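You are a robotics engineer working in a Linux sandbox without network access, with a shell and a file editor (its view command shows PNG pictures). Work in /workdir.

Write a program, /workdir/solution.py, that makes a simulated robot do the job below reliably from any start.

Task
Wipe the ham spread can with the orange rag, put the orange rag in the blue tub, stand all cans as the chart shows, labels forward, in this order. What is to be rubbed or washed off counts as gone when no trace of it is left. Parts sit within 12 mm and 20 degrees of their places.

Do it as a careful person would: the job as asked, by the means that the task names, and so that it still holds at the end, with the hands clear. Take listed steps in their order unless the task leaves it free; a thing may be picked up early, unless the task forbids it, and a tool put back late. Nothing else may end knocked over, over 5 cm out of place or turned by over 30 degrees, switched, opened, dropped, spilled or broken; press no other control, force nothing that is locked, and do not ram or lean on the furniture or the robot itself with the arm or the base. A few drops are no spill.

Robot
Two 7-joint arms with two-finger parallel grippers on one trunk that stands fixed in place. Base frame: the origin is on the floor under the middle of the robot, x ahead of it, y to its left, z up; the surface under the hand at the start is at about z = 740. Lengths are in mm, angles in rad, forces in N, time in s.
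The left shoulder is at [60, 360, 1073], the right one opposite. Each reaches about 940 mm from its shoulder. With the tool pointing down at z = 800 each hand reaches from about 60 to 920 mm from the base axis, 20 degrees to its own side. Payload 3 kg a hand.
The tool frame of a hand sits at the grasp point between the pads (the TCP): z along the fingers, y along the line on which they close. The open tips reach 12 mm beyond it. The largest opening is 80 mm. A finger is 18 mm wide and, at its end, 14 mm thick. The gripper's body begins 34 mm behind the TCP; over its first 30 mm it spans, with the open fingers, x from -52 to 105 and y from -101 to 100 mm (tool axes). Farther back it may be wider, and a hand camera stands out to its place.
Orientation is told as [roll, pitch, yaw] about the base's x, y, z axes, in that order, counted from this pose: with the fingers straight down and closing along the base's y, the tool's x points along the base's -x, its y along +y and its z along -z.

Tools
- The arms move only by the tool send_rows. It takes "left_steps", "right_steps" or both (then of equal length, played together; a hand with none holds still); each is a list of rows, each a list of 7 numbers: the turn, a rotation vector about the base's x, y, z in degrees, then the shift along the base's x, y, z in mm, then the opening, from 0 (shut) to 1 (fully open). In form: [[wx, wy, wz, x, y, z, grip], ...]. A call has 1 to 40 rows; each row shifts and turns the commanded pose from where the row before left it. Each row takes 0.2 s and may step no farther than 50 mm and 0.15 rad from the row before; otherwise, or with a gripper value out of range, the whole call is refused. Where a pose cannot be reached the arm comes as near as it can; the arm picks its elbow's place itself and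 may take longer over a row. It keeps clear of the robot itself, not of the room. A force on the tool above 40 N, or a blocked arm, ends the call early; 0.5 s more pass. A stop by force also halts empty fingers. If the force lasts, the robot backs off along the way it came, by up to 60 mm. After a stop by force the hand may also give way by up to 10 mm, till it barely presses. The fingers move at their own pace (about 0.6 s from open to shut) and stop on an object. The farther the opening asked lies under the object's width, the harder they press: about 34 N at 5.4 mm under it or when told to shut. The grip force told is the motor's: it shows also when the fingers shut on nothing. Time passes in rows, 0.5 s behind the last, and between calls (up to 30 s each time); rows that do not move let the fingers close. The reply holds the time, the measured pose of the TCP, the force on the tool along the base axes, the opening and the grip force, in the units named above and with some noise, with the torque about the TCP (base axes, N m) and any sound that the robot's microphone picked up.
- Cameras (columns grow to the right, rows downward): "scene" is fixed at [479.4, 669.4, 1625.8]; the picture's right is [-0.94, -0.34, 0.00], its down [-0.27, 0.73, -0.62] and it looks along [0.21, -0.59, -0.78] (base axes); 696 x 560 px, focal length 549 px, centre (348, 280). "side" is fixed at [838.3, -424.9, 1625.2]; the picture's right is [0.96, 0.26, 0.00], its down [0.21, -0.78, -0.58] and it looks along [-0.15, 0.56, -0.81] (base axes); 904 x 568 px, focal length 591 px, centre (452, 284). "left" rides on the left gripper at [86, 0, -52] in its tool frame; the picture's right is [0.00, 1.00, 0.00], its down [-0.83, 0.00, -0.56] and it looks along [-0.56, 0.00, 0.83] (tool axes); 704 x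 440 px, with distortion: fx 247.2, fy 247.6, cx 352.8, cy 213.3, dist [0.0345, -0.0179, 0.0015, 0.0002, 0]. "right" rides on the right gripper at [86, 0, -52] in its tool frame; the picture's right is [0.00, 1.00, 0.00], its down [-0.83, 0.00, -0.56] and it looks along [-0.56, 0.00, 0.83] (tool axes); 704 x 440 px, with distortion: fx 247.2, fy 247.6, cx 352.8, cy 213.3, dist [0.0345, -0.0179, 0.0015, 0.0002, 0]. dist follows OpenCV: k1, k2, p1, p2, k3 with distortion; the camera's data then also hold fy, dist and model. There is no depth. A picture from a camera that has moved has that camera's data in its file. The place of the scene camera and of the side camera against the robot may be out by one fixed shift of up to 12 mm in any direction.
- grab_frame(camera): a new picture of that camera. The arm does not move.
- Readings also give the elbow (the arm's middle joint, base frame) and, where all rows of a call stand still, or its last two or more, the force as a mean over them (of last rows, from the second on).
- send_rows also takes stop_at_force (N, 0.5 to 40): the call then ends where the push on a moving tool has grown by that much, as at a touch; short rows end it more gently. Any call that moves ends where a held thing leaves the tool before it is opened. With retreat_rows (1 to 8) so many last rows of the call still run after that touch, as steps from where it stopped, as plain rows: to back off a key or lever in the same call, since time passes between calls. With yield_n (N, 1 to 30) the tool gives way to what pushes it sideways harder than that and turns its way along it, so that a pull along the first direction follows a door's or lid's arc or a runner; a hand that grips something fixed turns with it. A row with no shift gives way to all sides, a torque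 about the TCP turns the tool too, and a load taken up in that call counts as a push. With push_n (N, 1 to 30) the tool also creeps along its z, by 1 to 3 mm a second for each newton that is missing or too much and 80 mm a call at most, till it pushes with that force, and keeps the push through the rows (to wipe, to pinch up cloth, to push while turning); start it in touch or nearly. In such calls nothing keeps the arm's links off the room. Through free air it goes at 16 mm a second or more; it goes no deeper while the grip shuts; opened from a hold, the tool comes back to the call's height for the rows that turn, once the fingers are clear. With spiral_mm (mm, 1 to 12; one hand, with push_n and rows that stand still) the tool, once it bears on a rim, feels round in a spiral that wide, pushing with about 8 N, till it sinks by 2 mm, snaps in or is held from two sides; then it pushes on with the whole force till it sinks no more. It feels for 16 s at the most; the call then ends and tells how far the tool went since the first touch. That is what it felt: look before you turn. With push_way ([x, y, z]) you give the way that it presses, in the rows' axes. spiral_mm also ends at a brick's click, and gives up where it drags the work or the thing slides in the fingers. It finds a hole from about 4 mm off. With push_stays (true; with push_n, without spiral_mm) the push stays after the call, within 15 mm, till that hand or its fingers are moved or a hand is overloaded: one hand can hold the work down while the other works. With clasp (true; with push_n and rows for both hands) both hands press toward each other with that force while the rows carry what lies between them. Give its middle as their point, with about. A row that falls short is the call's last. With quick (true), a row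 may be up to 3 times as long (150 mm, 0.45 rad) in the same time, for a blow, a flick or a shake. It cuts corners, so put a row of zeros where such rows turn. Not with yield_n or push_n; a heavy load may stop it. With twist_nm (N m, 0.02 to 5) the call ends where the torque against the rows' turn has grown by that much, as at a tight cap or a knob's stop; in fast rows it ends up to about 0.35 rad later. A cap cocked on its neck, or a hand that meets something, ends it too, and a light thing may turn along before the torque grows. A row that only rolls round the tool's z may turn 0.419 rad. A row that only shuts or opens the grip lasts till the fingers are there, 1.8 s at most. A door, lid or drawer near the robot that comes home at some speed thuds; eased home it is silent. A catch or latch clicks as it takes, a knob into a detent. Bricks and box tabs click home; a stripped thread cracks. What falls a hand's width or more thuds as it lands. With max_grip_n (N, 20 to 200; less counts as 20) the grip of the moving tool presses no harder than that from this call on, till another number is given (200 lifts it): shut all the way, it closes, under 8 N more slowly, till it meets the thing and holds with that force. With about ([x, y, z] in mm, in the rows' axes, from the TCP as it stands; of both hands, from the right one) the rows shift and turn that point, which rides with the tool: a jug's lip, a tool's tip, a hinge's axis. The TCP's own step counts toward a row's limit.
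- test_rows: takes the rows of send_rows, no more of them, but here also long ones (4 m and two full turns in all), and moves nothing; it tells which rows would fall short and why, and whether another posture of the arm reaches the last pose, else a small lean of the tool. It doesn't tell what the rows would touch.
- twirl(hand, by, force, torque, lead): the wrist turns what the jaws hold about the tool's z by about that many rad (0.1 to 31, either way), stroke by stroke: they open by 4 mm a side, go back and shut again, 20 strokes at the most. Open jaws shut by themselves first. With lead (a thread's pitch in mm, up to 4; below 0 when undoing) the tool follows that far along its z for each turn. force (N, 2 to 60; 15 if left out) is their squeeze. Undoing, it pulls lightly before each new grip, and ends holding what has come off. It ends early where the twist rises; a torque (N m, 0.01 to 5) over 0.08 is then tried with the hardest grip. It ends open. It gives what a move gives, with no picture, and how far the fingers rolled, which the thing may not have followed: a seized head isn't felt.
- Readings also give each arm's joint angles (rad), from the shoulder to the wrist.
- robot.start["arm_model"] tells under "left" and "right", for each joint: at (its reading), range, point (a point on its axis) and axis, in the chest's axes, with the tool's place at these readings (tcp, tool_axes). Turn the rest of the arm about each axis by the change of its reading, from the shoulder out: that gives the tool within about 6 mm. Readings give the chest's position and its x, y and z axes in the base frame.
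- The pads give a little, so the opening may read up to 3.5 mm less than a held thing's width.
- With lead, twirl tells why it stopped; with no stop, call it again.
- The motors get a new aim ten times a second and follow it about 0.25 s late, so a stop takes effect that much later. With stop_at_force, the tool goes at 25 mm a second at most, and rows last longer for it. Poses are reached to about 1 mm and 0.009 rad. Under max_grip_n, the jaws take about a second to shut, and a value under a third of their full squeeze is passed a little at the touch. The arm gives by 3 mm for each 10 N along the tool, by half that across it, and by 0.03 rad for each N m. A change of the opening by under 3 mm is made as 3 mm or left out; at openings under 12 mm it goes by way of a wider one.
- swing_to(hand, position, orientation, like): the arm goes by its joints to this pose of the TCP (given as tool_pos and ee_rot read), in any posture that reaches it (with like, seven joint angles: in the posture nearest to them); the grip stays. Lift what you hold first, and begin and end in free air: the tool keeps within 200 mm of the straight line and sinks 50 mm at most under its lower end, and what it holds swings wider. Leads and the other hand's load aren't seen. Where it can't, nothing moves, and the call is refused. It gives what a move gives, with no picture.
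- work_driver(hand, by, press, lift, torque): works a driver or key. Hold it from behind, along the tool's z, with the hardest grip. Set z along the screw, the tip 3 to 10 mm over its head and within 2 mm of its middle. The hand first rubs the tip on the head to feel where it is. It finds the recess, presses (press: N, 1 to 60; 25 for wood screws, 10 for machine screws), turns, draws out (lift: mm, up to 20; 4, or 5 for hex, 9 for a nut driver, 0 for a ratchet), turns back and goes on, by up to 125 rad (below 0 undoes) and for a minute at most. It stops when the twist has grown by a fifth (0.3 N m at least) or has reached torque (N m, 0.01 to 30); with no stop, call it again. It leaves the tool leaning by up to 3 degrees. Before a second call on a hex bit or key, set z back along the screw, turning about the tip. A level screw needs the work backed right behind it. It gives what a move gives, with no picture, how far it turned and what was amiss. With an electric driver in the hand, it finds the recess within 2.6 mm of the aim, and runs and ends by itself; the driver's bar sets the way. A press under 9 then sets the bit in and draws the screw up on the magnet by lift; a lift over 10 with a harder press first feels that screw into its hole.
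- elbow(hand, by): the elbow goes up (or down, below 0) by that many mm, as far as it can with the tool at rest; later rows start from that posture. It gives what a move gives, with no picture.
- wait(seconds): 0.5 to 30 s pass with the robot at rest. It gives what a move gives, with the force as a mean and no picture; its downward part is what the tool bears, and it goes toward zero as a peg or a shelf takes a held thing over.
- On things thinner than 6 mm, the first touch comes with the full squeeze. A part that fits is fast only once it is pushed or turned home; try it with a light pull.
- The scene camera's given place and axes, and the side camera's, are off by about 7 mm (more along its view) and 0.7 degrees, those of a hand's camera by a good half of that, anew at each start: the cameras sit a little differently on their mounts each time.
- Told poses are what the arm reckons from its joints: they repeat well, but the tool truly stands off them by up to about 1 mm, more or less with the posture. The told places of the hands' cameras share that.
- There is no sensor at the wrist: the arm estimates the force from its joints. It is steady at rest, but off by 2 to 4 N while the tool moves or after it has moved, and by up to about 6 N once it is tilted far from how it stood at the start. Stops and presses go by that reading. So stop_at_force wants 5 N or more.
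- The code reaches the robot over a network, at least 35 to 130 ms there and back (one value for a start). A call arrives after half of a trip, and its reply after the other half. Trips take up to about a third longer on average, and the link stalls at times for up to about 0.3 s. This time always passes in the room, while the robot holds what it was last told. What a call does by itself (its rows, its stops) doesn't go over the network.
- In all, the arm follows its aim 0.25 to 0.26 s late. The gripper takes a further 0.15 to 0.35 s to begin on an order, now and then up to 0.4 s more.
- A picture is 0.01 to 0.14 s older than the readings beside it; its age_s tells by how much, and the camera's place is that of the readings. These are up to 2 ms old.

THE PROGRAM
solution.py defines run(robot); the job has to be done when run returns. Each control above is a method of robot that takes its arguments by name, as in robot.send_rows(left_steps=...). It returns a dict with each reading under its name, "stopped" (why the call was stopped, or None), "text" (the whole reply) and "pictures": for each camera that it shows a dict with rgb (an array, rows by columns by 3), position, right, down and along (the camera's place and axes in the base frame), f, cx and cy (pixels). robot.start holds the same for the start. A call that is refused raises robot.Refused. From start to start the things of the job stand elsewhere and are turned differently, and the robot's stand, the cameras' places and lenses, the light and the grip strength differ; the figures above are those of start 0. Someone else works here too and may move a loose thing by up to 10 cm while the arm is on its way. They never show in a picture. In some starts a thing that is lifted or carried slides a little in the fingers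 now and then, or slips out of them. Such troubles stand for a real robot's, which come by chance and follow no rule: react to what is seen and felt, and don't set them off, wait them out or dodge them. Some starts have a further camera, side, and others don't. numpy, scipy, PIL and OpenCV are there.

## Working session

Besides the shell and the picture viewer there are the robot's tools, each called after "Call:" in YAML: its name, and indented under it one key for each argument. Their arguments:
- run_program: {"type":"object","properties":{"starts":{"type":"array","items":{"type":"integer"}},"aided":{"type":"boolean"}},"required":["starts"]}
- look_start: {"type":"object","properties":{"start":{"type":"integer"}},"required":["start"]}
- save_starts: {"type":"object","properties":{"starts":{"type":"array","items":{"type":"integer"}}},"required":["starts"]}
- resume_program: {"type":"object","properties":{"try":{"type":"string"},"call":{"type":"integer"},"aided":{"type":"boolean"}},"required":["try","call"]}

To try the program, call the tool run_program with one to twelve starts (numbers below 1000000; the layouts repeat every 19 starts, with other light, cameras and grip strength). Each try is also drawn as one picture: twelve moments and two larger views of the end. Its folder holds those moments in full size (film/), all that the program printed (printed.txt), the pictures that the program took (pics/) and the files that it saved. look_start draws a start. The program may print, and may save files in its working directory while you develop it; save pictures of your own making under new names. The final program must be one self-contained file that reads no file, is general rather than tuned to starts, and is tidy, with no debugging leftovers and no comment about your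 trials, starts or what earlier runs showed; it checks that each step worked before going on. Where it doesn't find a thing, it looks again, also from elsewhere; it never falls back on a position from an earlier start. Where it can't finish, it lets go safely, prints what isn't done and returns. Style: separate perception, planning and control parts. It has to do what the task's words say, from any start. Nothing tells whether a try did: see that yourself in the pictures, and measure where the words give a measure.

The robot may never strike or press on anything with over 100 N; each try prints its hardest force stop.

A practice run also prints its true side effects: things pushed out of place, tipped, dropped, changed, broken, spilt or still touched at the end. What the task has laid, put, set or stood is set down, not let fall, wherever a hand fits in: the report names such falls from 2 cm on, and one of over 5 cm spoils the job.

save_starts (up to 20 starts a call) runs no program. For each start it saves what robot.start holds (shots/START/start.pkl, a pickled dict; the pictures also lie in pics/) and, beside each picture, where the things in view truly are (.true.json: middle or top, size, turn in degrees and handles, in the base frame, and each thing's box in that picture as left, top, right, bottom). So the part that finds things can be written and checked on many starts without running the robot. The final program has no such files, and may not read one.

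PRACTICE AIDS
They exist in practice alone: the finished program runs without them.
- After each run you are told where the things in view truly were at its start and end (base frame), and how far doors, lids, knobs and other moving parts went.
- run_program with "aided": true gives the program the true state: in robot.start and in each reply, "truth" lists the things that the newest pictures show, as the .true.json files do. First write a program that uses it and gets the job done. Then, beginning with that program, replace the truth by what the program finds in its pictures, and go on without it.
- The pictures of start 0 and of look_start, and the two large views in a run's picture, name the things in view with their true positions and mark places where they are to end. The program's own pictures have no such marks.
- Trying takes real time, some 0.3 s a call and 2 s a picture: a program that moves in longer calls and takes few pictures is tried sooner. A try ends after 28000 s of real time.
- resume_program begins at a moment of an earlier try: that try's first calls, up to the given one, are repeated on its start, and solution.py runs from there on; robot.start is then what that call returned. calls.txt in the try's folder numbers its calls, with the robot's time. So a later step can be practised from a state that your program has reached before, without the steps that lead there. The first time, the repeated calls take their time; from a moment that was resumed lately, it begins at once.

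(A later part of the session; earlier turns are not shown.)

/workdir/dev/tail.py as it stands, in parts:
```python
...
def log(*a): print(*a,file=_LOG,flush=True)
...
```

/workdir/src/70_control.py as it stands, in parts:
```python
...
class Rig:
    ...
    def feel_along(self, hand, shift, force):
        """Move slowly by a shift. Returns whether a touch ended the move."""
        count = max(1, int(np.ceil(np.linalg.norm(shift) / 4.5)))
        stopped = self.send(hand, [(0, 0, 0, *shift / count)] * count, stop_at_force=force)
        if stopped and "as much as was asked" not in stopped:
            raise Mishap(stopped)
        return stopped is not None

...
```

Call:
run_program:
  starts: [160,161,163,164,165,166,167,168]
  aided: true

```text
start 160: the program ran to its end; ended at 1301 s after 614 calls; force stops 0; side effects: none; picture: runs/013_start160/film.png
truly, at the start (base frame, mm): ham spread can middle [748.0, -221.0, 788.0], turned -81.0 degrees; orange rag middle [607.0, 108.0, 751.0], its own corners [[610.0, 212.0, 749.0], [674.0, 125.0, 743.0], [591.0, 21.0, 774.0], [669.0, 74.0, 754.0]], 52% lying open; rag tub top [604.0, -56.0, 744.0], turned -84.0 degrees; cream corn can middle [865.0, 370.0, 788.0], turned 15.0 degrees; tomato paste can middle [782.0, 378.0, 788.0], turned -165.0 degrees; herring can middle [699.0, 386.0, 788.0], turned -60.0 degrees; herring can middle [857.0, 287.0, 788.0], turned -140.0 degrees; coconut cream can middle [774.0, 295.0, 788.0], turned -80.0 degrees; chicken loaf can middle [691.0, 303.0, 788.0], turned -115.0 degrees; coconut cream can middle [830.0, -229.0, 788.0], turned -86.0 degrees; cream corn can middle [665.0, -212.0, 788.0], turned -156.0 degrees; tomato paste can middle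 [822.0, -313.0, 788.0], turned 54.0 degrees; herring can middle [739.0, -304.0, 788.0], turned -16.0 degrees; tomato paste can middle [656.0, -296.0, 788.0], turned -131.0 degrees; left delivery tray middle [778.0, 336.0, 751.0], turned -95.0 degrees
truly, at the end (base frame, mm): ham spread can middle [734.0, -80.0, 806.0], turned -87.0 degrees; orange rag middle [604.0, -55.0, 759.0], its own corners [[570.0, -24.0, 747.0], [596.0, 7.0, 751.0], [643.0, -34.0, 748.0], [629.0, -1.0, 750.0]], 32% lying open; rag tub top [602.0, -57.0, 744.0], turned -83.0 degrees; cream corn can middle [851.0, 165.0, 850.0], turned -87.0 degrees; tomato paste can middle [721.0, 157.0, 806.0], turned -87.0 degrees; herring can middle [790.0, 82.0, 828.0], turned -86.0 degrees; herring can middle [795.0, 2.0, 828.0], turned -85.0 degrees; coconut cream can middle [859.0, 4.0, 850.0], turned -87.0 degrees; chicken loaf can middle [788.0, 159.0, 828.0], turned -87.0 degrees; coconut cream can middle [863.0, -75.0, 850.0], turned -87.0 degrees; cream corn can middle [854.0, 85.0, 850.0], turned -85.0 degrees; tomato paste can middle [728.0, 78.0, 806.0], turned -87.0 degrees; herring can middle [798.0, -78.0, 828.0], turned -88.0 degrees; tomato paste can middle [731.0, -1.0, 806.0], turned -87.0 degrees

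start 161: the program ran to its end; ended at 1074 s after 567 calls; force stops 0; side effects: herring can was dropped, not set down; herring can was dropped, not set down; tomato paste can was dropped, not set down; picture: runs/013_start161/film.png
truly, at the start (base frame, mm): ham spread can middle [656.0, -232.0, 788.0], turned -73.0 degrees; orange rag middle [603.0, 68.0, 751.0], its own corners [[612.0, 171.0, 749.0], [671.0, 80.0, 743.0], [586.0, -13.0, 780.0], [662.0, 29.0, 755.0]], 51% lying open; rag tub top [603.0, -91.0, 744.0], turned -91.0 degrees; cream corn can middle [860.0, 308.0, 788.0], turned 24.0 degrees; tomato paste can middle [778.0, 302.0, 788.0], turned -156.0 degrees; herring can middle [695.0, 296.0, 788.0], turned -51.0 degrees; herring can middle [866.0, 224.0, 788.0], turned -131.0 degrees; coconut cream can middle [784.0, 218.0, 788.0], turned -71.0 degrees; chicken loaf can middle [701.0, 212.0, 788.0], turned -106.0 degrees; coconut cream can middle [739.0, -230.0, 788.0], turned -78.0 degrees; cream corn can middle [573.0, -234.0, 788.0], turned -148.0 degrees; tomato paste can middle [741.0, -314.0, 788.0], turned 62.0 degrees; herring can middle [658.0, -316.0, 788.0], turned -8.0 degrees; tomato paste can middle [576.0, -318.0, 788.0], turned -123.0 degrees; left delivery tray middle [781.0, 260.0, 751.0], turned -86.0 degrees; right delivery tray middle [657.0, -274.0, 751.0], turned -88.0 degrees
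truly, at the end (base frame, mm): ham spread can middle [717.0, -126.0, 806.0], turned -91.0 degrees; orange rag middle [606.0, -96.0, 765.0], its own corners [[560.0, -45.0, 747.0], [575.0, -47.0, 747.0], [595.0, -160.0, 747.0], [607.0, -55.0, 747.0]], 29% lying open; rag tub top [603.0, -91.0, 744.0], turned -91.0 degrees; cream corn can middle [849.0, 30.0, 850.0], turned -91.0 degrees; tomato paste can middle [719.0, -47.0, 806.0], turned -90.0 degrees; herring can middle [784.0, 31.0, 828.0], turned -92.0 degrees; herring can middle [783.0, -48.0, 828.0], turned -91.0 degrees; coconut cream can middle [846.0, -49.0, 850.0], turned -91.0 degrees; chicken loaf can middle [785.0, 111.0, 828.0], turned -91.0 degrees; coconut cream can middle [845.0, -129.0, 850.0], turned -91.0 degrees; cream corn can middle [849.0, 110.0, 850.0], turned -90.0 degrees; tomato paste can middle [721.0, 112.0, 806.0], turned -90.0 degrees; herring can middle [781.0, -127.0, 828.0], turned -91.0 degrees; tomato paste can middle [720.0, 32.0, 806.0], turned -91.0 degrees; right delivery tray middle [658.0, -274.0, 751.0], turned -88.0 degrees

start 163: the program ran to its end; ended at 1300 s after 688 calls; force stops 0; side effects: none; picture: runs/013_start163/film.png
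truly, at the start (base frame, mm): ham spread can middle [702.0, -466.0, 788.0], turned -94.0 degrees; orange rag middle [612.0, -85.0, 750.0], its own corners [[644.0, 14.0, 749.0], [682.0, -87.0, 743.0], [561.0, -169.0, 762.0], [663.0, -135.0, 752.0]], 53% lying open; rag tub top [585.0, -253.0, 744.0], turned -100.0 degrees; cream corn can middle [862.0, 113.0, 788.0], turned 3.0 degrees; tomato paste can middle [783.0, 137.0, 788.0], turned -177.0 degrees; herring can middle [704.0, 162.0, 788.0], turned -72.0 degrees; herring can middle [837.0, 32.0, 788.0], turned -152.0 degrees; coconut cream can middle [758.0, 57.0, 788.0], turned -92.0 degrees; chicken loaf can middle [679.0, 82.0, 788.0], turned -127.0 degrees; coconut cream can middle [781.0, -492.0, 788.0], turned -99.0 degrees; cream corn can middle [623.0, -439.0, 788.0], turned -169.0 degrees; tomato paste can middle [754.0, -572.0, 788.0], turned 41.0 degrees; herring can middle [675.0, -545.0, 788.0], turned -29.0 degrees; tomato paste can middle [597.0, -519.0, 788.0], turned -144.0 degrees; blue tub middle [585.0, -253.0, 760.0], turned -100.0 degrees
truly, at the end (base frame, mm): ham spread can middle [682.0, -300.0, 806.0], turned -104.0 degrees; orange rag middle [566.0, -261.0, 761.0], its own corners [[563.0, -234.0, 747.0], [597.0, -211.0, 749.0], [580.0, -263.0, 748.0], [607.0, -206.0, 750.0]], 30% lying open; rag tub top [563.0, -256.0, 744.0], turned -95.0 degrees; cream corn can middle [862.0, -98.0, 850.0], turned -103.0 degrees; tomato paste can middle [701.0, -223.0, 806.0], turned -103.0 degrees; herring can middle [780.0, -160.0, 828.0], turned -104.0 degrees; herring can middle [764.0, -236.0, 828.0], turned -104.0 degrees; coconut cream can middle [825.0, -252.0, 850.0], turned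 -102.0 degrees; chicken loaf can middle [800.0, -82.0, 828.0], turned -104.0 degrees; coconut cream can middle [808.0, -328.0, 850.0], turned -103.0 degrees; cream corn can middle [844.0, -174.0, 850.0], turned -104.0 degrees; tomato paste can middle [720.0, -145.0, 806.0], turned -103.0 degrees; herring can middle [745.0, -314.0, 828.0], turned -104.0 degrees; tomato paste can middle [742.0, -62.0, 806.0], turned -107.0 degrees; blue tub middle [563.0, -256.0, 760.0], turned -95.0 degrees; right delivery tray middle [689.0, -506.0, 751.0], turned -109.0 degrees

start 164: the program ran to its end; ended at 1166 s after 601 calls; force stops 0; side effects: none; picture: runs/013_start164/film.png
truly, at the start (base frame, mm): ham spread can middle [805.0, -241.0, 788.0], turned -92.0 degrees; orange rag middle [600.0, 104.0, 751.0], its own corners [[602.0, 207.0, 749.0], [667.0, 121.0, 743.0], [588.0, 23.0, 780.0], [662.0, 70.0, 755.0]], 51% lying open; rag tub top [611.0, -54.0, 744.0], turned -87.0 degrees; cream corn can middle [758.0, 430.0, 788.0], turned 46.0 degrees; tomato paste can middle [684.0, 393.0, 788.0], turned -134.0 degrees; herring can middle [610.0, 356.0, 788.0], turned -29.0 degrees; herring can middle [796.0, 354.0, 788.0], turned -109.0 degrees; coconut cream can middle [721.0, 318.0, 788.0], turned -49.0 degrees; chicken loaf can middle [647.0, 281.0, 788.0], turned -84.0 degrees; coconut cream can middle [884.0, -266.0, 788.0], turned -97.0 degrees; cream corn can middle [726.0, -216.0, 788.0], turned -167.0 degrees; tomato paste can middle [859.0, -346.0, 788.0], turned 43.0 degrees; herring can middle [780.0, -321.0, 788.0], turned -27.0 degrees; tomato paste can middle [701.0, -296.0, 788.0], turned -142.0 degrees; blue tub middle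 [611.0, -54.0, 760.0], turned -87.0 degrees; left delivery tray middle [703.0, 355.0, 751.0], turned -64.0 degrees
truly, at the end (base frame, mm): ham spread can middle [728.0, -81.0, 806.0], turned -87.0 degrees; orange rag middle [601.0, -84.0, 759.0], its own corners [[560.0, -70.0, 748.0], [637.0, -42.0, 754.0], [628.0, -131.0, 751.0], [630.0, -35.0, 762.0]], 27% lying open; rag tub top [586.0, -100.0, 744.0], turned -96.0 degrees; cream corn can middle [758.0, 430.0, 788.0], turned 46.0 degrees; tomato paste can middle [716.0, 155.0, 806.0], turned -87.0 degrees; herring can middle [610.0, 356.0, 788.0], turned -29.0 degrees; herring can middle [796.0, 354.0, 788.0], turned -109.0 degrees; coconut cream can middle [721.0, 318.0, 788.0], turned -49.0 degrees; chicken loaf can middle [647.0, 281.0, 788.0], turned -84.0 degrees; coconut cream can middle [885.0, -266.0, 788.0], turned -97.0 degrees; cream corn can middle [726.0, -216.0, 788.0], turned -167.0 degrees; tomato paste can middle [561.0, -139.0, 790.0], turned -37.0 degrees; herring can middle [780.0, -321.0, 788.0], turned -27.0 degrees; tomato paste can middle [723.0, -2.0, 806.0], turned -87.0 degrees; left delivery tray middle [703.0, 355.0, 751.0], turned -64.0 degrees

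start 165: the program ran to its end; ended at 1590 s after 809 calls; force stops 0; side effects: none; picture: runs/013_start165/film.png
truly, at the start (base frame, mm): ham spread can middle [709.0, -184.0, 788.0], turned -75.0 degrees; orange rag middle [592.0, 118.0, 751.0], its own corners [[591.0, 221.0, 749.0], [659.0, 136.0, 743.0], [584.0, 35.0, 780.0], [655.0, 85.0, 755.0]], 51% lying open; rag tub top [609.0, -41.0, 744.0], turned -85.0 degrees; cream corn can middle [863.0, 400.0, 788.0], turned 6.0 degrees; tomato paste can middle [783.0, 420.0, 788.0], turned -174.0 degrees; herring can middle [702.0, 439.0, 788.0], turned -69.0 degrees; herring can middle [844.0, 318.0, 788.0], turned -149.0 degrees; coconut cream can middle [763.0, 338.0, 788.0], turned -89.0 degrees; chicken loaf can middle [682.0, 358.0, 788.0], turned -124.0 degrees; coconut cream can middle [792.0, -184.0, 788.0], turned -80.0 degrees; cream corn can middle [626.0, -184.0, 788.0], turned -150.0 degrees; tomato paste can middle [792.0, -268.0, 788.0], turned 60.0 degrees; herring can middle [709.0, -268.0, 788.0], turned -10.0 degrees; tomato paste can middle [626.0, -268.0, 788.0], turned -125.0 degrees; left delivery tray middle [773.0, 379.0, 751.0], turned -104.0 degrees; right delivery tray middle [709.0, -226.0, 751.0], turned -90.0 degrees
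truly, at the end (base frame, mm): ham spread can middle [726.0, -64.0, 806.0], turned -85.0 degrees; orange rag middle [610.0, -48.0, 759.0], its own corners [[583.0, 2.0, 747.0], [634.0, 18.0, 747.0], [580.0, -94.0, 752.0], [649.0, -1.0, 747.0]], 37% lying open; rag tub top [608.0, -40.0, 744.0], turned -85.0 degrees; cream corn can middle [832.0, 185.0, 850.0], turned -85.0 degrees; tomato paste can middle [704.0, 173.0, 806.0], turned -84.0 degrees; herring can middle [773.0, 97.0, 828.0], turned -85.0 degrees; herring can middle [782.0, 21.0, 828.0], turned -85.0 degrees; coconut cream can middle [847.0, 26.0, 850.0], turned -84.0 degrees; chicken loaf can middle [805.0, 256.0, 773.0], turned -85.0 degrees; coconut cream can middle [855.0, -52.0, 850.0], turned -84.0 degrees; cream corn can middle [841.0, 105.0, 850.0], turned -85.0 degrees; tomato paste can middle [713.0, 91.0, 806.0], turned -84.0 degrees; herring can middle [790.0, -59.0, 828.0], turned -85.0 degrees; tomato paste can middle [719.0, 13.0, 806.0], turned -84.0 degrees

start 166: the program ran to its end; ended at 1487 s after 780 calls; force stops 0; side effects: none; picture: runs/013_start166/film.png
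truly, at the start (base frame, mm): ham spread can middle [706.0, -396.0, 788.0], turned -87.0 degrees; orange rag middle [618.0, -39.0, 750.0], its own corners [[646.0, 61.0, 749.0], [688.0, -38.0, 743.0], [565.0, -131.0, 754.0], [671.0, -87.0, 752.0]], 54% lying open; rag tub top [593.0, -215.0, 744.0], turned -100.0 degrees; cream corn can middle [927.0, 214.0, 788.0], turned 14.0 degrees; tomato paste can middle [844.0, 223.0, 788.0], turned -166.0 degrees; herring can middle [762.0, 231.0, 788.0], turned -61.0 degrees; herring can middle [918.0, 130.0, 788.0], turned -141.0 degrees; coconut cream can middle [835.0, 139.0, 788.0], turned -81.0 degrees; chicken loaf can middle [753.0, 148.0, 788.0], turned -116.0 degrees; coconut cream can middle [787.0, -414.0, 788.0], turned -92.0 degrees; cream corn can middle [625.0, -378.0, 788.0], turned -162.0 degrees; tomato paste can middle [769.0, -496.0, 788.0], turned 48.0 degrees; herring can middle [688.0, -478.0, 788.0], turned -22.0 degrees; tomato paste can middle [607.0, -460.0, 788.0], turned -137.0 degrees; blue tub middle [593.0, -215.0, 760.0], turned -100.0 degrees; right delivery tray middle [697.0, -437.0, 751.0], turned -102.0 degrees
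truly, at the end (base frame, mm): ham spread can middle [696.0, -250.0, 806.0], turned -102.0 degrees; orange rag middle [590.0, -222.0, 761.0], its own corners [[583.0, -228.0, 747.0], [623.0, -183.0, 747.0], [634.0, -240.0, 748.0], [631.0, -163.0, 748.0]], 34% lying open; rag tub top [593.0, -215.0, 744.0], turned -100.0 degrees; cream corn can middle [869.0, -41.0, 850.0], turned -101.0 degrees; tomato paste can middle [742.0, -16.0, 806.0], turned -101.0 degrees; herring can middle [760.0, -265.0, 828.0], turned -102.0 degrees; herring can middle [776.0, -185.0, 828.0], turned -101.0 degrees; coconut cream can middle [837.0, -197.0, 850.0], turned -102.0 degrees; chicken loaf can middle [805.0, -29.0, 828.0], turned -101.0 degrees; coconut cream can middle [823.0, -275.0, 850.0], turned -101.0 degrees; cream corn can middle [853.0, -119.0, 850.0], turned -102.0 degrees; tomato paste can middle [713.0, -173.0, 806.0], turned -101.0 degrees; herring can middle [791.0, -105.0, 828.0], turned -102.0 degrees; tomato paste can middle [728.0, -95.0, 806.0], turned -101.0 degrees; blue tub middle [593.0, -215.0, 760.0], turned -100.0 degrees; right delivery tray middle [697.0, -437.0, 751.0], turned -102.0 degrees

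start 167: the program ran to its end; ended at 1819 s after 795 calls; force stops 0; side effects: tomato paste can on the floor; picture: runs/013_start167/film.png
truly, at the start (base frame, mm): ham spread can middle [726.0, -246.0, 788.0], turned -83.0 degrees; orange rag middle [599.0, 91.0, 751.0], its own corners [[603.0, 194.0, 749.0], [667.0, 107.0, 743.0], [583.0, 3.0, 774.0], [661.0, 56.0, 754.0]], 52% lying open; rag tub top [609.0, -74.0, 744.0], turned -87.0 degrees; cream corn can middle [833.0, 387.0, 788.0], turned 13.0 degrees; tomato paste can middle [751.0, 397.0, 788.0], turned -167.0 degrees; herring can middle [669.0, 407.0, 788.0], turned -62.0 degrees; herring can middle [823.0, 304.0, 788.0], turned -142.0 degrees; coconut cream can middle [741.0, 314.0, 788.0], turned -82.0 degrees; chicken loaf can middle [658.0, 324.0, 788.0], turned -117.0 degrees; coconut cream can middle [808.0, -257.0, 788.0], turned -88.0 degrees; cream corn can middle [643.0, -235.0, 788.0], turned -158.0 degrees; tomato paste can middle [796.0, -340.0, 788.0], turned 52.0 degrees; herring can middle [714.0, -329.0, 788.0], turned -18.0 degrees; tomato paste can middle [632.0, -318.0, 788.0], turned -133.0 degrees; blue tub middle [609.0, -74.0, 760.0], turned -87.0 degrees; right delivery tray middle [720.0, -287.0, 751.0], turned -98.0 degrees
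truly, at the end (base frame, mm): ham spread can middle [728.0, -90.0, 806.0], turned -92.0 degrees; orange rag middle [603.0, -78.0, 764.0], its own corners [[562.0, -106.0, 750.0], [582.0, -43.0, 747.0], [588.0, -69.0, 748.0], [589.0, -11.0, 747.0]], 32% lying open; rag tub top [605.0, -74.0, 744.0], turned -87.0 degrees; cream corn can middle [844.0, 146.0, 850.0], turned -87.0 degrees; tomato paste can middle [716.0, 142.0, 806.0], turned -86.0 degrees; herring can middle [641.0, 325.0, 780.0], turned -87.0 degrees; herring can middle [782.0, 65.0, 828.0], turned -87.0 degrees; coconut cream can middle [852.0, -90.0, 850.0], turned -87.0 degrees; chicken loaf can middle [779.0, 144.0, 828.0], turned -87.0 degrees; coconut cream can middle [929.0, -103.0, 841.0], turned -74.0 degrees; cream corn can middle [846.0, 67.0, 850.0], turned -87.0 degrees; tomato paste can middle [135.0, -395.0, 27.0], turned 82.0 degrees; herring can middle [790.0, -92.0, 828.0], turned -87.0 degrees; tomato paste can middle [722.0, -16.0, 806.0], turned -87.0 degrees; right delivery tray middle [720.0, -287.0, 751.0], turned -98.0 degrees; left delivery tray middle [746.0, 356.0, 751.0], turned -97.0 degrees

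start 168: the program ran to its end; ended at 1186 s after 635 calls; force stops 0; side effects: none; picture: runs/013_start168/film.png
truly, at the start (base frame, mm): ham spread can middle [759.0, -156.0, 788.0], turned -47.0 degrees; orange rag middle [581.0, 175.0, 750.0], its own corners [[571.0, 278.0, 749.0], [646.0, 200.0, 743.0], [573.0, 82.0, 769.0], [647.0, 149.0, 753.0]], 52% lying open; rag tub top [623.0, 13.0, 744.0], turned -78.0 degrees; cream corn can middle [813.0, 511.0, 788.0], turned 29.0 degrees; tomato paste can middle [731.0, 499.0, 788.0], turned -151.0 degrees; herring can middle [648.0, 486.0, 788.0], turned -46.0 degrees; herring can middle [825.0, 428.0, 788.0], turned -126.0 degrees; coconut cream can middle [743.0, 416.0, 788.0], turned -66.0 degrees; chicken loaf can middle [661.0, 403.0, 788.0], turned -101.0 degrees; coconut cream can middle [832.0, -117.0, 788.0], turned -52.0 degrees; cream corn can middle [686.0, -195.0, 788.0], turned -122.0 degrees; tomato paste can middle [872.0, -191.0, 788.0], turned 88.0 degrees; herring can middle [799.0, -230.0, 788.0], turned 18.0 degrees; tomato paste can middle [726.0, -269.0, 788.0], turned -97.0 degrees; right delivery tray middle [779.0, -193.0, 751.0], turned -62.0 degrees; blue tub middle [623.0, 13.0, 760.0], turned -78.0 degrees
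truly, at the end (base frame, mm): ham spread can middle [730.0, 6.0, 806.0], turned -81.0 degrees; orange rag middle [606.0, -5.0, 761.0], its own corners [[602.0, -8.0, 747.0], [600.0, 51.0, 748.0], [645.0, 14.0, 759.0], [617.0, 64.0, 753.0]], 32% lying open; rag tub top [603.0, -2.0, 744.0], turned -70.0 degrees; cream corn can middle [816.0, 262.0, 850.0], turned -80.0 degrees; tomato paste can middle [689.0, 240.0, 806.0], turned -80.0 degrees; herring can middle [766.0, 173.0, 828.0], turned -80.0 degrees; herring can middle [779.0, 95.0, 828.0], turned -80.0 degrees; coconut cream can middle [842.0, 105.0, 850.0], turned -80.0 degrees; chicken loaf can middle [752.0, 251.0, 828.0], turned -81.0 degrees; coconut cream can middle [856.0, 28.0, 850.0], turned -80.0 degrees; cream corn can middle [828.0, 183.0, 850.0], turned -80.0 degrees; tomato paste can middle [716.0, 84.0, 806.0], turned -80.0 degrees; herring can middle [792.0, 18.0, 828.0], turned -81.0 degrees; tomato paste can middle [703.0, 164.0, 806.0], turned -79.0 degrees; left delivery tray middle [737.0, 457.0, 751.0], turned -81.0 degrees
```

```bash
cd /workdir && cat > dev/sum.sh <<'EOF'
#!/bin/bash
# trouble summary of runs
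for d in "$@"; do echo == $d; grep -nE "^(MOVE|MISHAP|DROP|Trace|  File|[A-Za-z]*Error)|find_stray" $d/log.txt | grep -vE "L0 -> \(., .\) L0|MISHAP dropped|MISHAP no can that" | sed -E 's/ cpu .*//; s/ held .*//; s/ can / /; s/  +/ /g; s/ None \[\]//' | cut -c1-170 | awk '{k=$0; sub(/^[0-9]+:/,"",k); gsub(/[0-9.-]+/,"",k); c[k]++; if (c[k]<=3 || k ~ /MOVE [lr]|DROP|again/) print}' | head -${N:-40}; done
EOF
chmod +x dev/sum.sh; dev/sum.sh runs/013_start{161,164,165,167}
```

```text
== runs/013_start161
90:DROP 12 21 [728.1, 136.2, 932.8]
115: find_stray tomato paste [676.9 172.3 788.3] axis [-1.0, -0.02, -0.01] m 0.87
116: find_stray None
120: find_stray tomato paste [677.1 172.4 788.3] axis [-1.0, -0.02, -0.0] m 0.88
123:MOVE right tomato paste [677.1 172.4 788.3] L90 -> [602. 102. 784.] L0 yaw 1->140 tilt 15->-75 bank 0
126: find_stray_again tomato paste [676.8 172.1 788.2] moved [-0.3 -0.3 -0.1] axis [-1.0, -0.03, 0.0] m 0.90 err [0.8 0.1 0.2] front -89 lean 89.8/90 
166:DROP 28 34 [721.6, 112.2, 933.1]
236:DROP 10 25 [710.0, -237.0, 956.0]
297:MOVE left herring [866.4 224.6 788. ] L0 -> [602. 102. 784.] L0 yaw -35->-15 tilt 12->12 bank 0
306:DROP 6 23 [804.4, 196.3, 930.5]
332:MOVE left herring [846.3 217.8 788. ] L0 -> [602. 102. 784.] L0 yaw 20->-45 tilt 0->-0 bank 0
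416:MOVE left coconut cream [783.9 218.2 788. ] L0 -> [602. 102. 784.] L0 yaw -100->-140 tilt 0->-0 bank 0
== runs/013_start164
94:DROP 9 20 [703.3, 246.1, 933.4]
119: find_stray tomato paste [689.3 296.7 876.1] axis [0.0, -0.0, 1.0] m 0.90
122:MOVE left tomato paste [689.3 296.7 876.1] L0 -> [609. 97. 784.] L0 yaw -72->-70 tilt -0->-0 bank -0
125: find_stray_again tomato paste [689.9 295.6 873.7] moved [ 0.6 -1.2 -2.4] axis [-0.01, -0.02, 1.0] m 0.89 err [ 0.9 -0.4 -2.3] front 1 lean 1.1/0 
156:MOVE right tomato paste [ 860.1 -346.2 788. ] L0 -> [609. 97. 784.] L0 yaw 15->160 tilt 12->12 bank 0
165:DROP 27 35 [609.0, 96.4, 920.6]
189: find_stray tomato paste [632.8 49.7 765.2] axis [0.58, -0.81, -0.06] m 0.84
208:MOVE right tomato paste [632.8 49.7 765.2] L93 -> [609. 97. 767.] L90 yaw 125->-60 tilt -12->-15 bank -3
211: find_stray_again tomato paste [633.3 47.9 766.2] moved [ 0.5 -1.9 1. ] axis [0.57, -0.82, 0.02] m 0.90 err [ 1.3 -1.1 -0.8] front -86 lean 89.1/90 
224: find_stray_again tomato paste [611.3 98.2 766.2] moved [ 2.3 1.2 -0.8] axis [-0.51, 0.86, 0.01] m 0.93 err [ 0.3 0.2 -0.8] front -87 lean 89.5/90 
225:MOVE right tomato paste [611.3 98.2 766.2] L89 -> [ 701.3 -296.1 788. ] L0 yaw 121->70 tilt -44->45 bank -3
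228: find_stray_again tomato paste [611.3 98.4 766.9] moved [0.1 0.2 0.6] axis [-0.51, 0.86, 0.01] m 0.86 err [ 0.3 0.4 -0.1] front -87 lean 89.5/90 
268:MISHAP stopped in row 6 (right hand): the
301:DROP 15 24 [716.7, 40.1, 933.3]
328: find_stray tomato paste [ 561.6 -139. 789.7] axis [0.52, 0.67, -0.53] m 0.86
332:MISHAP the rag is out of reach
354: find_stray tomato paste [ 561.5 -139.3 789.8] axis [0.52, 0.67, -0.53] m 0.86
358:MISHAP the rag is out of reach
379: find_stray tomato paste [ 561.1 -139.5 789.3] axis [0.51, 0.66, -0.55] m 0.88
383:MISHAP the rag is out of reach
== runs/013_start165
91:DROP 14 25 [723.2, 231.6, 933.2]
161:DROP 11 19 [763.5, 189.2, 955.2]
187: find_stray chicken loaf [806. 251.4 774.3] axis [0.98, 0.08, 0.16] m 0.87
198:MISHAP stopped in row 6 (left hand): the
221: find_stray chicken loaf [806. 251.4 774.3] axis [0.98, 0.07, 0.16] m 0.86
249:DROP 12 24 [708.0, -267.2, 935.5]
274: find_stray chicken loaf [806.3 251.3 774.4] axis [0.98, 0.07, 0.17] m 0.85
319:DROP 17 26 [812.9, 150.9, 976.7]
345: find_stray cream corn [752.7 198.8 815.6] axis [-0.49, 0.87, 0.1] m 0.83
348:MOVE left tomato paste [702. 172.1 806. ] L0 -> [599. 123. 784.] L0 yaw 10->-70 tilt 0->-0 bank 0
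365:MOVE left cream corn [752.7 198.8 815.6] L84 -> [ 626.4 -267.4 788. ] L0 yaw 118->-80 tilt -39->45 bank -10
368: find_stray_again cream corn [751.9 199.5 815.4] moved [-0.8 0.7 -0.2] axis [-0.49, 0.87, 0.12] m 0.81 err [-1.1 0.5 0.4] front -78 lean 83.2/85 
452:MOVE right cream corn [ 627. -269. 788.] L0 -> [ 625.3 -184.5 788. ] L0 yaw 100->20 tilt 0->0 bank 0
486:MOVE None
512:MOVE None
538:MOVE None
== runs/013_start167
91:DROP 10 24 [733.8, 269.8, 933.8]
115: find_stray tomato paste [737.2 298. 876.3] axis [-0.01, -0.0, 1.0] m 0.90
116: find_stray cream corn [833.7 388. 787.3] axis [0.0, -0.0, 1.0] m 0.77
119:MOVE left tomato paste [737.2 298. 876.3] L0 -> [608. 96. 784.] L0 yaw -49->-70 tilt -0->-0 bank 0
122: find_stray_again tomato paste [737.7 297. 873.7] moved [ 0.4 -1. -2.6] axis [0.01, -0.01, 1.0] m 0.91 err [ 0.7 -0. -2.3] front -1 lean 0.5/0 
162:DROP 22 32 [725.9, 19.0, 939.0]
186:MISHAP the tomato paste does not go down into its place
200:MISHAP the tomato paste does not go down into its place
214:MISHAP the tomato paste does not go down into its place
238: find_stray None
239: find_stray cream corn [ 637.7 -301.1 770.5] axis [-0.01, -1.0, 0.0] m 0.68
242: find_stray None
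243: find_stray None
290:DROP 15 24 [771.0, 102.5, 955.0]
368:DROP 12 19 [853.3, -91.0, 977.4]
395: find_stray cream corn [ 637.6 -301. 770.6] axis [-0.01, -1.0, 0.01] m 0.69
402: find_stray cream corn [ 637.6 -301. 770.6] axis [-0.01, -1.0, 0.01] m 0.69
406:MOVE right cream corn [ 637.6 -301. 770.6] L90 -> [608. 96. 784.] L0 yaw 90->140 tilt 15->-75 bank 8
409: find_stray_again cream corn [ 637.4 -300.5 770.6] moved [-0.2 0.5 -0. ] axis [-0.01, -1.0, 0.0] m 0.45 err [-0.6 -0.5 -0.4] front 89 lean 89.9/90 
441:MOVE left coconut cream [743.5 315.4 788. ] L0 -> [608. 96. 784.] L0 yaw -25->-35 tilt 0->-0 bank 0
478:MOVE None
509:MOVE None
542:MOVE None
```

```bash
cd /workdir && sed -n '123,470p' runs/013_start161/log.txt | grep -vE "pic [0-9]+|fit_held|find_cans|find_tub|rag_in|send [a-z]+ 1 " | sed -E 's/the force on.*//; s/ cpu .*//; s/stop_at_force/saf/' | cut -c1-150 | grep -v "12.0}.*None" | head -90; cat runs/013_start161/printed.txt | tail; ls runs/013_start161
```

```text
MOVE right tomato paste can [677.1 172.4 788.3] L90 -> [602. 102. 784.] L0 yaw 1->140 tilt 15->-75 bank 0 held [-29.    0.    7.8]
  find_stray_again tomato paste can [676.8 172.1 788.2] moved [-0.3 -0.3 -0.1] axis [-1.0, -0.03, 0.0] m 0.90 err [0.8 0.1 0.2] front -89 lean 89.8/90
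  send right 10 {'saf': 9.0} 353.3 [647.1, 171.2, 787.8] F [-1.7, -0.5, 2.2] gap 70.0 None
  send right 8 {'saf': 5.0} 371.6 [602.1, 103.0, 814.9] F [1.8, 0.9, 3.5] gap 53.1 stopped in row 8 (right hand): 
  find_again tomato paste can [600.9 103.9 784. ] moved [-1.1  1.9  0. ] m 0.00 err [ 0.9 -0.1  0. ] front 1 lean 0.0/0 
MOVE left tomato paste can [600.9 103.9 784. ] L0 -> (0, 2) L0 yaw -5->-139 tilt 0->0 bank 0 held [ 0.  0. 24.]
  swing_to right 0.394 -> 0.01 [1.1 0.  0.3] None
  find_again tomato paste can [600.1 104.6 784. ] moved [-0.8  0.7  0. ] m 0.88 err [0.1 0.6 0. ] front -1 lean 0.0/0 
  send left 10 {'saf': 9.0} 390.7 [600.2, 104.9, 808.4] F [-1.8, 0.3, 0.0] gap 67.0 None
  send left 8 {'saf': 5.0} 407.7 [719.0, -47.0, 830.0] F [-0.7, -2.1, -0.6] gap 53.6 stopped in row 8 (left hand): 
  find_again tomato paste can [719.6 -46.9 806. ] moved [ 0.8 -0.4  0. ] m 0.84 err [0.6 0.1 0. ] front 0 lean 0.0/0 
MOVE right tomato paste can [ 741.8 -313.1  788. ] L0 -> (0, 0) L0 yaw 145->-8 tilt 12->12 bank 0 held [ 5.   0.  23.5]
  find_again tomato paste can [ 741.9 -313.9  788. ] moved [ 0.  -0.8  0. ] m 0.92 err [-0.1  0.1  0. ] front -0 lean 0.0/0 
  send right 10 {'saf': 9.0} 425.6 [741.8, -313.5, 812.3] F [-3.0, -1.1, 1.7] gap 67.1 None
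DROP 28 34 [721.6, 112.2, 933.1] None []
MISHAP dropped
PRINT Mishap: dropped
  raise_elbow right 0.806 -> 0.244 [ 0.2 -0.1  0.2] None
  raise_elbow left 0.686 -> 0.548 [-0.2  0.2 -0.1] None
MOVE left tomato paste can [724.8 106.1 806. ] L0 -> (0, 0) L0 yaw -65->-66 tilt 0->-0 bank 0 held [ 0.  0. 24.]
  find_again tomato paste can [724.6 105.4 806. ] moved [-0.1 -0.7  0. ] m 0.88 err [0.6 0.4 0. ] front -1 lean 0.0/0 
  send left 10 {'saf': 9.0} 516.5 [724.8, 105.4, 829.8] F [-1.3, -2.6, 0.4] gap 64.6 None
  send left 8 {'saf': 5.0} 529.4 [721.3, 112.3, 830.1] F [0.5, -1.3, -0.4] gap 53.5 stopped in row 8 (left hand): 
  find_again tomato paste can [721.7 112.6 806. ] moved [0.1 0.5 0. ] m 0.90 err [0.7 0.6 0. ] front -0 lean 0.0/0 
MOVE left chicken loaf can [691.8 225.5 788. ] L0 -> (1, 0) L0 yaw -70->-32 tilt 0->-0 bank 0 held [ 0.  0. 24.]
  find_again chicken loaf can [692. 226. 788.] moved [0.2 0.5 0. ] m 0.90 err [0. 0. 0.] front 1 lean 0.0/0 
  send left 10 {'saf': 9.0} 541.1 [691.5, 225.9, 812.3] F [1.6, -2.0, 1.3] gap 67.3 None
  send left 8 {'saf': 5.0} 555.6 [785.5, 110.7, 852.4] F [-0.1, -1.3, -0.2] gap 53.6 stopped in row 8 (left hand): 
  find_again chicken loaf can [785.5 110.9 828. ] moved [-0.1 -0.   0. ] m 0.91 err [ 0.5 -0.1  0. ] front 0 lean 0.0/0 
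MOVE right herring can [ 659.  -315.4  788. ] L0 -> (1, 3) L0 yaw 100->17 tilt 0->-0 bank 0 held [ 0.  0. 24.]
  find_again herring can [ 658.7 -316.1  788. ] moved [-0.3 -0.7  0. ] m 0.83 err [-0.3 -0.1  0. ] front 1 lean 0.0/0 
  send right 10 {'saf': 9.0} 571.2 [658.2, -316.4, 812.5] F [-0.8, 0.8, 1.9] gap 67.1 None
DROP 10 25 [710.0, -237.0, 956.0] None []
MISHAP dropped
PRINT Mishap: dropped
  raise_elbow right 0.716 -> 0.562 [ 0.1  0.1 -0.1] None
  swing_to right 0.367 -> 0.005 [ 0.4  0.6 -0.1] None
MOVE right herring can [ 696.1 -259.8  788. ] L0 -> (1, 3) L0 yaw 60->1 tilt 0->-0 bank 0 held [ 0.  0. 24.]
  find_again herring can [ 695.9 -260.1  788. ] moved [-0.2 -0.3  0. ] m 0.86 err [-0.1 -0.1  0. ] front 0 lean 0.0/0 
  send right 10 {'saf': 9.0} 661.5 [696.0, -260.6, 811.6] F [-2.7, 0.7, 2.5] gap 67.3 None
  send right 8 {'saf': 5.0} 676.5 [781.6, -126.8, 852.0] F [-0.1, -1.0, 1.6] gap 53.5 stopped in row 8 (right hand): 
  find_again herring can [ 780.9 -127.6  828. ] moved [-0.5 -0.6  0. ] m 0.80 err [-0.1 -0.6  0. ] front -1 lean 0.0/0 
MOVE left herring can [694.9 295.8 788. ] L0 -> (1, 1) L0 yaw -0->-41 tilt 0->-0 bank 0 held [ 0.  0. 24.]
  find_again herring can [694.9 296.4 788. ] moved [-0.   0.6  0. ] m 0.89 err [-0.1  0.4  0. ] front 1 lean 0.0/0 
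  send left 10 {'saf': 9.0} 691.1 [695.3, 296.1, 812.5] F [-0.5, -1.6, 1.8] gap 66.6 None
  send left 8 {'saf': 5.0} 705.9 [784.7, 30.7, 852.8] F [1.1, -0.8, -0.9] gap 53.3 stopped in row 8 (left hand): 
  find_again herring can [784.7  32.3 828. ] moved [0.4 0.6 0. ] m 0.86 err [0.7 1.3 0. ] front 1 lean 0.0/0 
MOVE left herring can [866.4 224.6 788. ] L0 -> [602. 102. 784.] L0 yaw -35->-15 tilt 12->12 bank 0 held [ 5.   0.  23.5]
  find_again herring can [866.7 224.4 788. ] moved [ 0.3 -0.2  0. ] m 0.85 err [0.7 0.4 0. ] front 0 lean 0.0/0 
  send left 10 {'saf': 9.0} 719.1 [866.3, 225.0, 811.8] F [-1.2, -0.2, 0.3] gap 67.3 None
DROP 6 23 [804.4, 196.3, 930.5] None []
MISHAP dropped
PRINT Mishap: dropped
MOVE left herring can [846.3 217.8 788. ] L0 -> [602. 102. 784.] L0 yaw 20->-45 tilt 0->-0 bank 0 held [ 0.  0. 24.]
  find_again herring can [845.8 217.8 788. ] moved [-0.5  0.   0. ] m 0.75 err [-0.2  0.8  0. ] front 0 lean 0.0/0 
  send left 10 {'saf': 9.0} 803.4 [845.9, 217.5, 812.9] F [0.8, -1.4, 0.9] gap 66.6 None
  send left 8 {'saf': 5.0} 818.7 [602.4, 102.2, 809.3] F [0.1, -1.1, -2.1] gap 53.6 stopped in row 8 (left hand): 
  find_again herring can [602.7 102.7 784. ] moved [0.7 0.7 0. ] m 0.85 err [-0.3  0.7  0. ] front 0 lean 0.0/0 
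MOVE right herring can [602.7 102.7 784. ] L0 -> (1, 2) L0 yaw 35->138 tilt 0->-0 bank 0 held [ 0.  0. 24.]
  find_again herring can [602.8 101.8 784. ] moved [ 0.1 -0.9  0. ] m 0.88 err [-0.2 -0.2  0. ] front -1 lean 0.0/0 
  send right 10 {'saf': 9.0} 834.0 [602.9, 101.4, 807.8] F [-0.4, -1.6, 0.9] gap 67.5 None
  send right 8 {'saf': 5.0} 850.4 [783.0, -47.8, 851.6] F [-0.4, 0.0, 2.5] gap 53.5 stopped in row 8 (right hand): 
  find_again herring can [783.  -47.3 828. ] moved [0.2 0.3 0. ] m 0.83 err [0.  0.7 0. ] front 0 lean 0.0/0 
MOVE right coconut cream can [ 739.8 -229.   788. ] L0 -> (2, 3) L0 yaw 40->27 tilt 12->12 bank 0 held [ 5.   0.  23.5]
  find_again coconut cream can [ 739.9 -230.2  788. ] moved [ 0.1 -1.1  0. ] m 0.93 err [-0.1 -0.2  0. ] front -1 lean 0.0/0 
  send right 10 {'saf': 9.0} 863.6 [739.2, -229.9, 811.6] F [-0.5, -0.1, 0.5] gap 67.3 None
  send right 8 {'saf': 5.0} 877.8 [845.1, -128.5, 874.1] F [-0.4, -0.6, -0.9] gap 53.6 stopped in row 7 (right hand): 
  find_again coconut cream can [ 845.4 -129.   850. ] moved [ 0.  -0.9  0. ] m 0.93 err [ 0.4 -0.   0. ] front -1 lean 0.0/0 
MOVE left cream corn can [ 573.9 -233.7  788. ] L0 -> (2, 0) L0 yaw -80->-22 tilt 12->12 bank 0 held [ 5.   0.  23.5]
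  find_again cream corn can [ 573.9 -234.2  788. ] moved [ 0.  -0.5  0. ] m 0.68 err [ 0.9 -0.2  0. ] front -1 lean 0.0/0 
  send left 10 {'saf': 9.0} 894.1 [574.3, -234.3, 812.0] F [0.6, -1.8, 0.1] gap 66.6 None
  send left 8 {'saf': 5.0} 910.2 [849.6, 110.0, 873.9] F [1.3, 0.5, 1.0] gap 53.3 stopped in row 8 (left hand): 
  find_again cream corn can [849.3 110.4 850. ] moved [-0.4  0.6  0. ] m 0.68 err [0.3 0.4 0. ] front -1 lean 0.0/0 
MOVE left cream corn can [860.6 308.1 788. ] L0 -> (2, 1) L0 yaw 75->-40 tilt 22->22 bank 0 held [ 9.   0.  22.3]
  find_again cream corn can [860.3 308.3 788. ] moved [-0.3  0.2  0. ] m 0.69 err [0.3 0.3 0. ] front -0 lean 0.0/0 
  send left 10 {'saf': 9.0} 927.0 [860.9, 308.4, 811.9] F [1.9, -1.7, 0.9] gap 67.1 None
  send left 8 {'saf': 5.0} 943.5 [849.8, 29.8, 874.6] F [1.0, -1.0, 1.1] gap 53.3 stopped in row 8 (left hand): 
  find_again cream corn can [849.6  30.9 850. ] moved [1.4 0.5 0. ] m 0.62 err [0.6 0.9 0. ] front 1 lean 0.0/0 
MOVE left coconut cream can [783.9 218.2 788. ] L0 -> [602. 102. 784.] L0 yaw -100->-140 tilt 0->-0 bank 0 held [ 0.  0. 24.]
  find_again coconut cream can [783.8 217.9 788. ] moved [-0.1 -0.3  0. ] m 0.88 err [-0.2 -0.1  0. ] front 1 lean 0.0/0 
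  send left 10 {'saf': 9.0} 958.1 [783.3, 217.4, 812.3] F [0.3, -1.6, 2.1] gap 67.3 None
  send left 8 {'saf': 5.0} 972.9 [602.2, 102.0, 808.5] F [0.9, -2.3, -2.0] gap 53.6 stopped in row 8 (left hand): 
  find_again coconut cream can [602.8 102.4 784. ] moved [0.8 0.4 0. ] m 0.79 err [ 0.8 -0.6  0. ] front 1 lean 0.0/0 
MOVE right coconut cream can [602.8 102.4 784. ] L0 -> (2, 2) L0 yaw 25->44 tilt 22->22 bank 0 held [10.9  0.  26.9]
  find_again coconut cream can [602.4 102.7 784. ] moved [-0.4  0.2  0. ] m 0.94 err [ 0.4 -0.3  0. ] front -1 lean 0.0/0 
  send right 10 {'saf': 9.0} 990.4 [602.6, 102.4, 813.9] F [0.7, -0.5, 2.3] gap 66.6 None
  send right 8 {'saf': 5.0} 1005.5 [847.4, -47.7, 880.1] F [-1.1, -0.1, 1.8] gap 53.6 stopped in row 8 (right hand): 
  find_again coconut cream can [845.7 -49.  850. ] moved [-1.1 -0.2  0. ] m 0.91 err [-0.3  0.   0. ] front -0 lean 0.0/0 
  raise_elbow left 0.712 -> 0.553 [0.2 0.4 0.5] None
calls.txt
film
film.png
log.txt
mounts.npy
pics
pics.pkl
printed.txt
scene.pkl
solution.py
```

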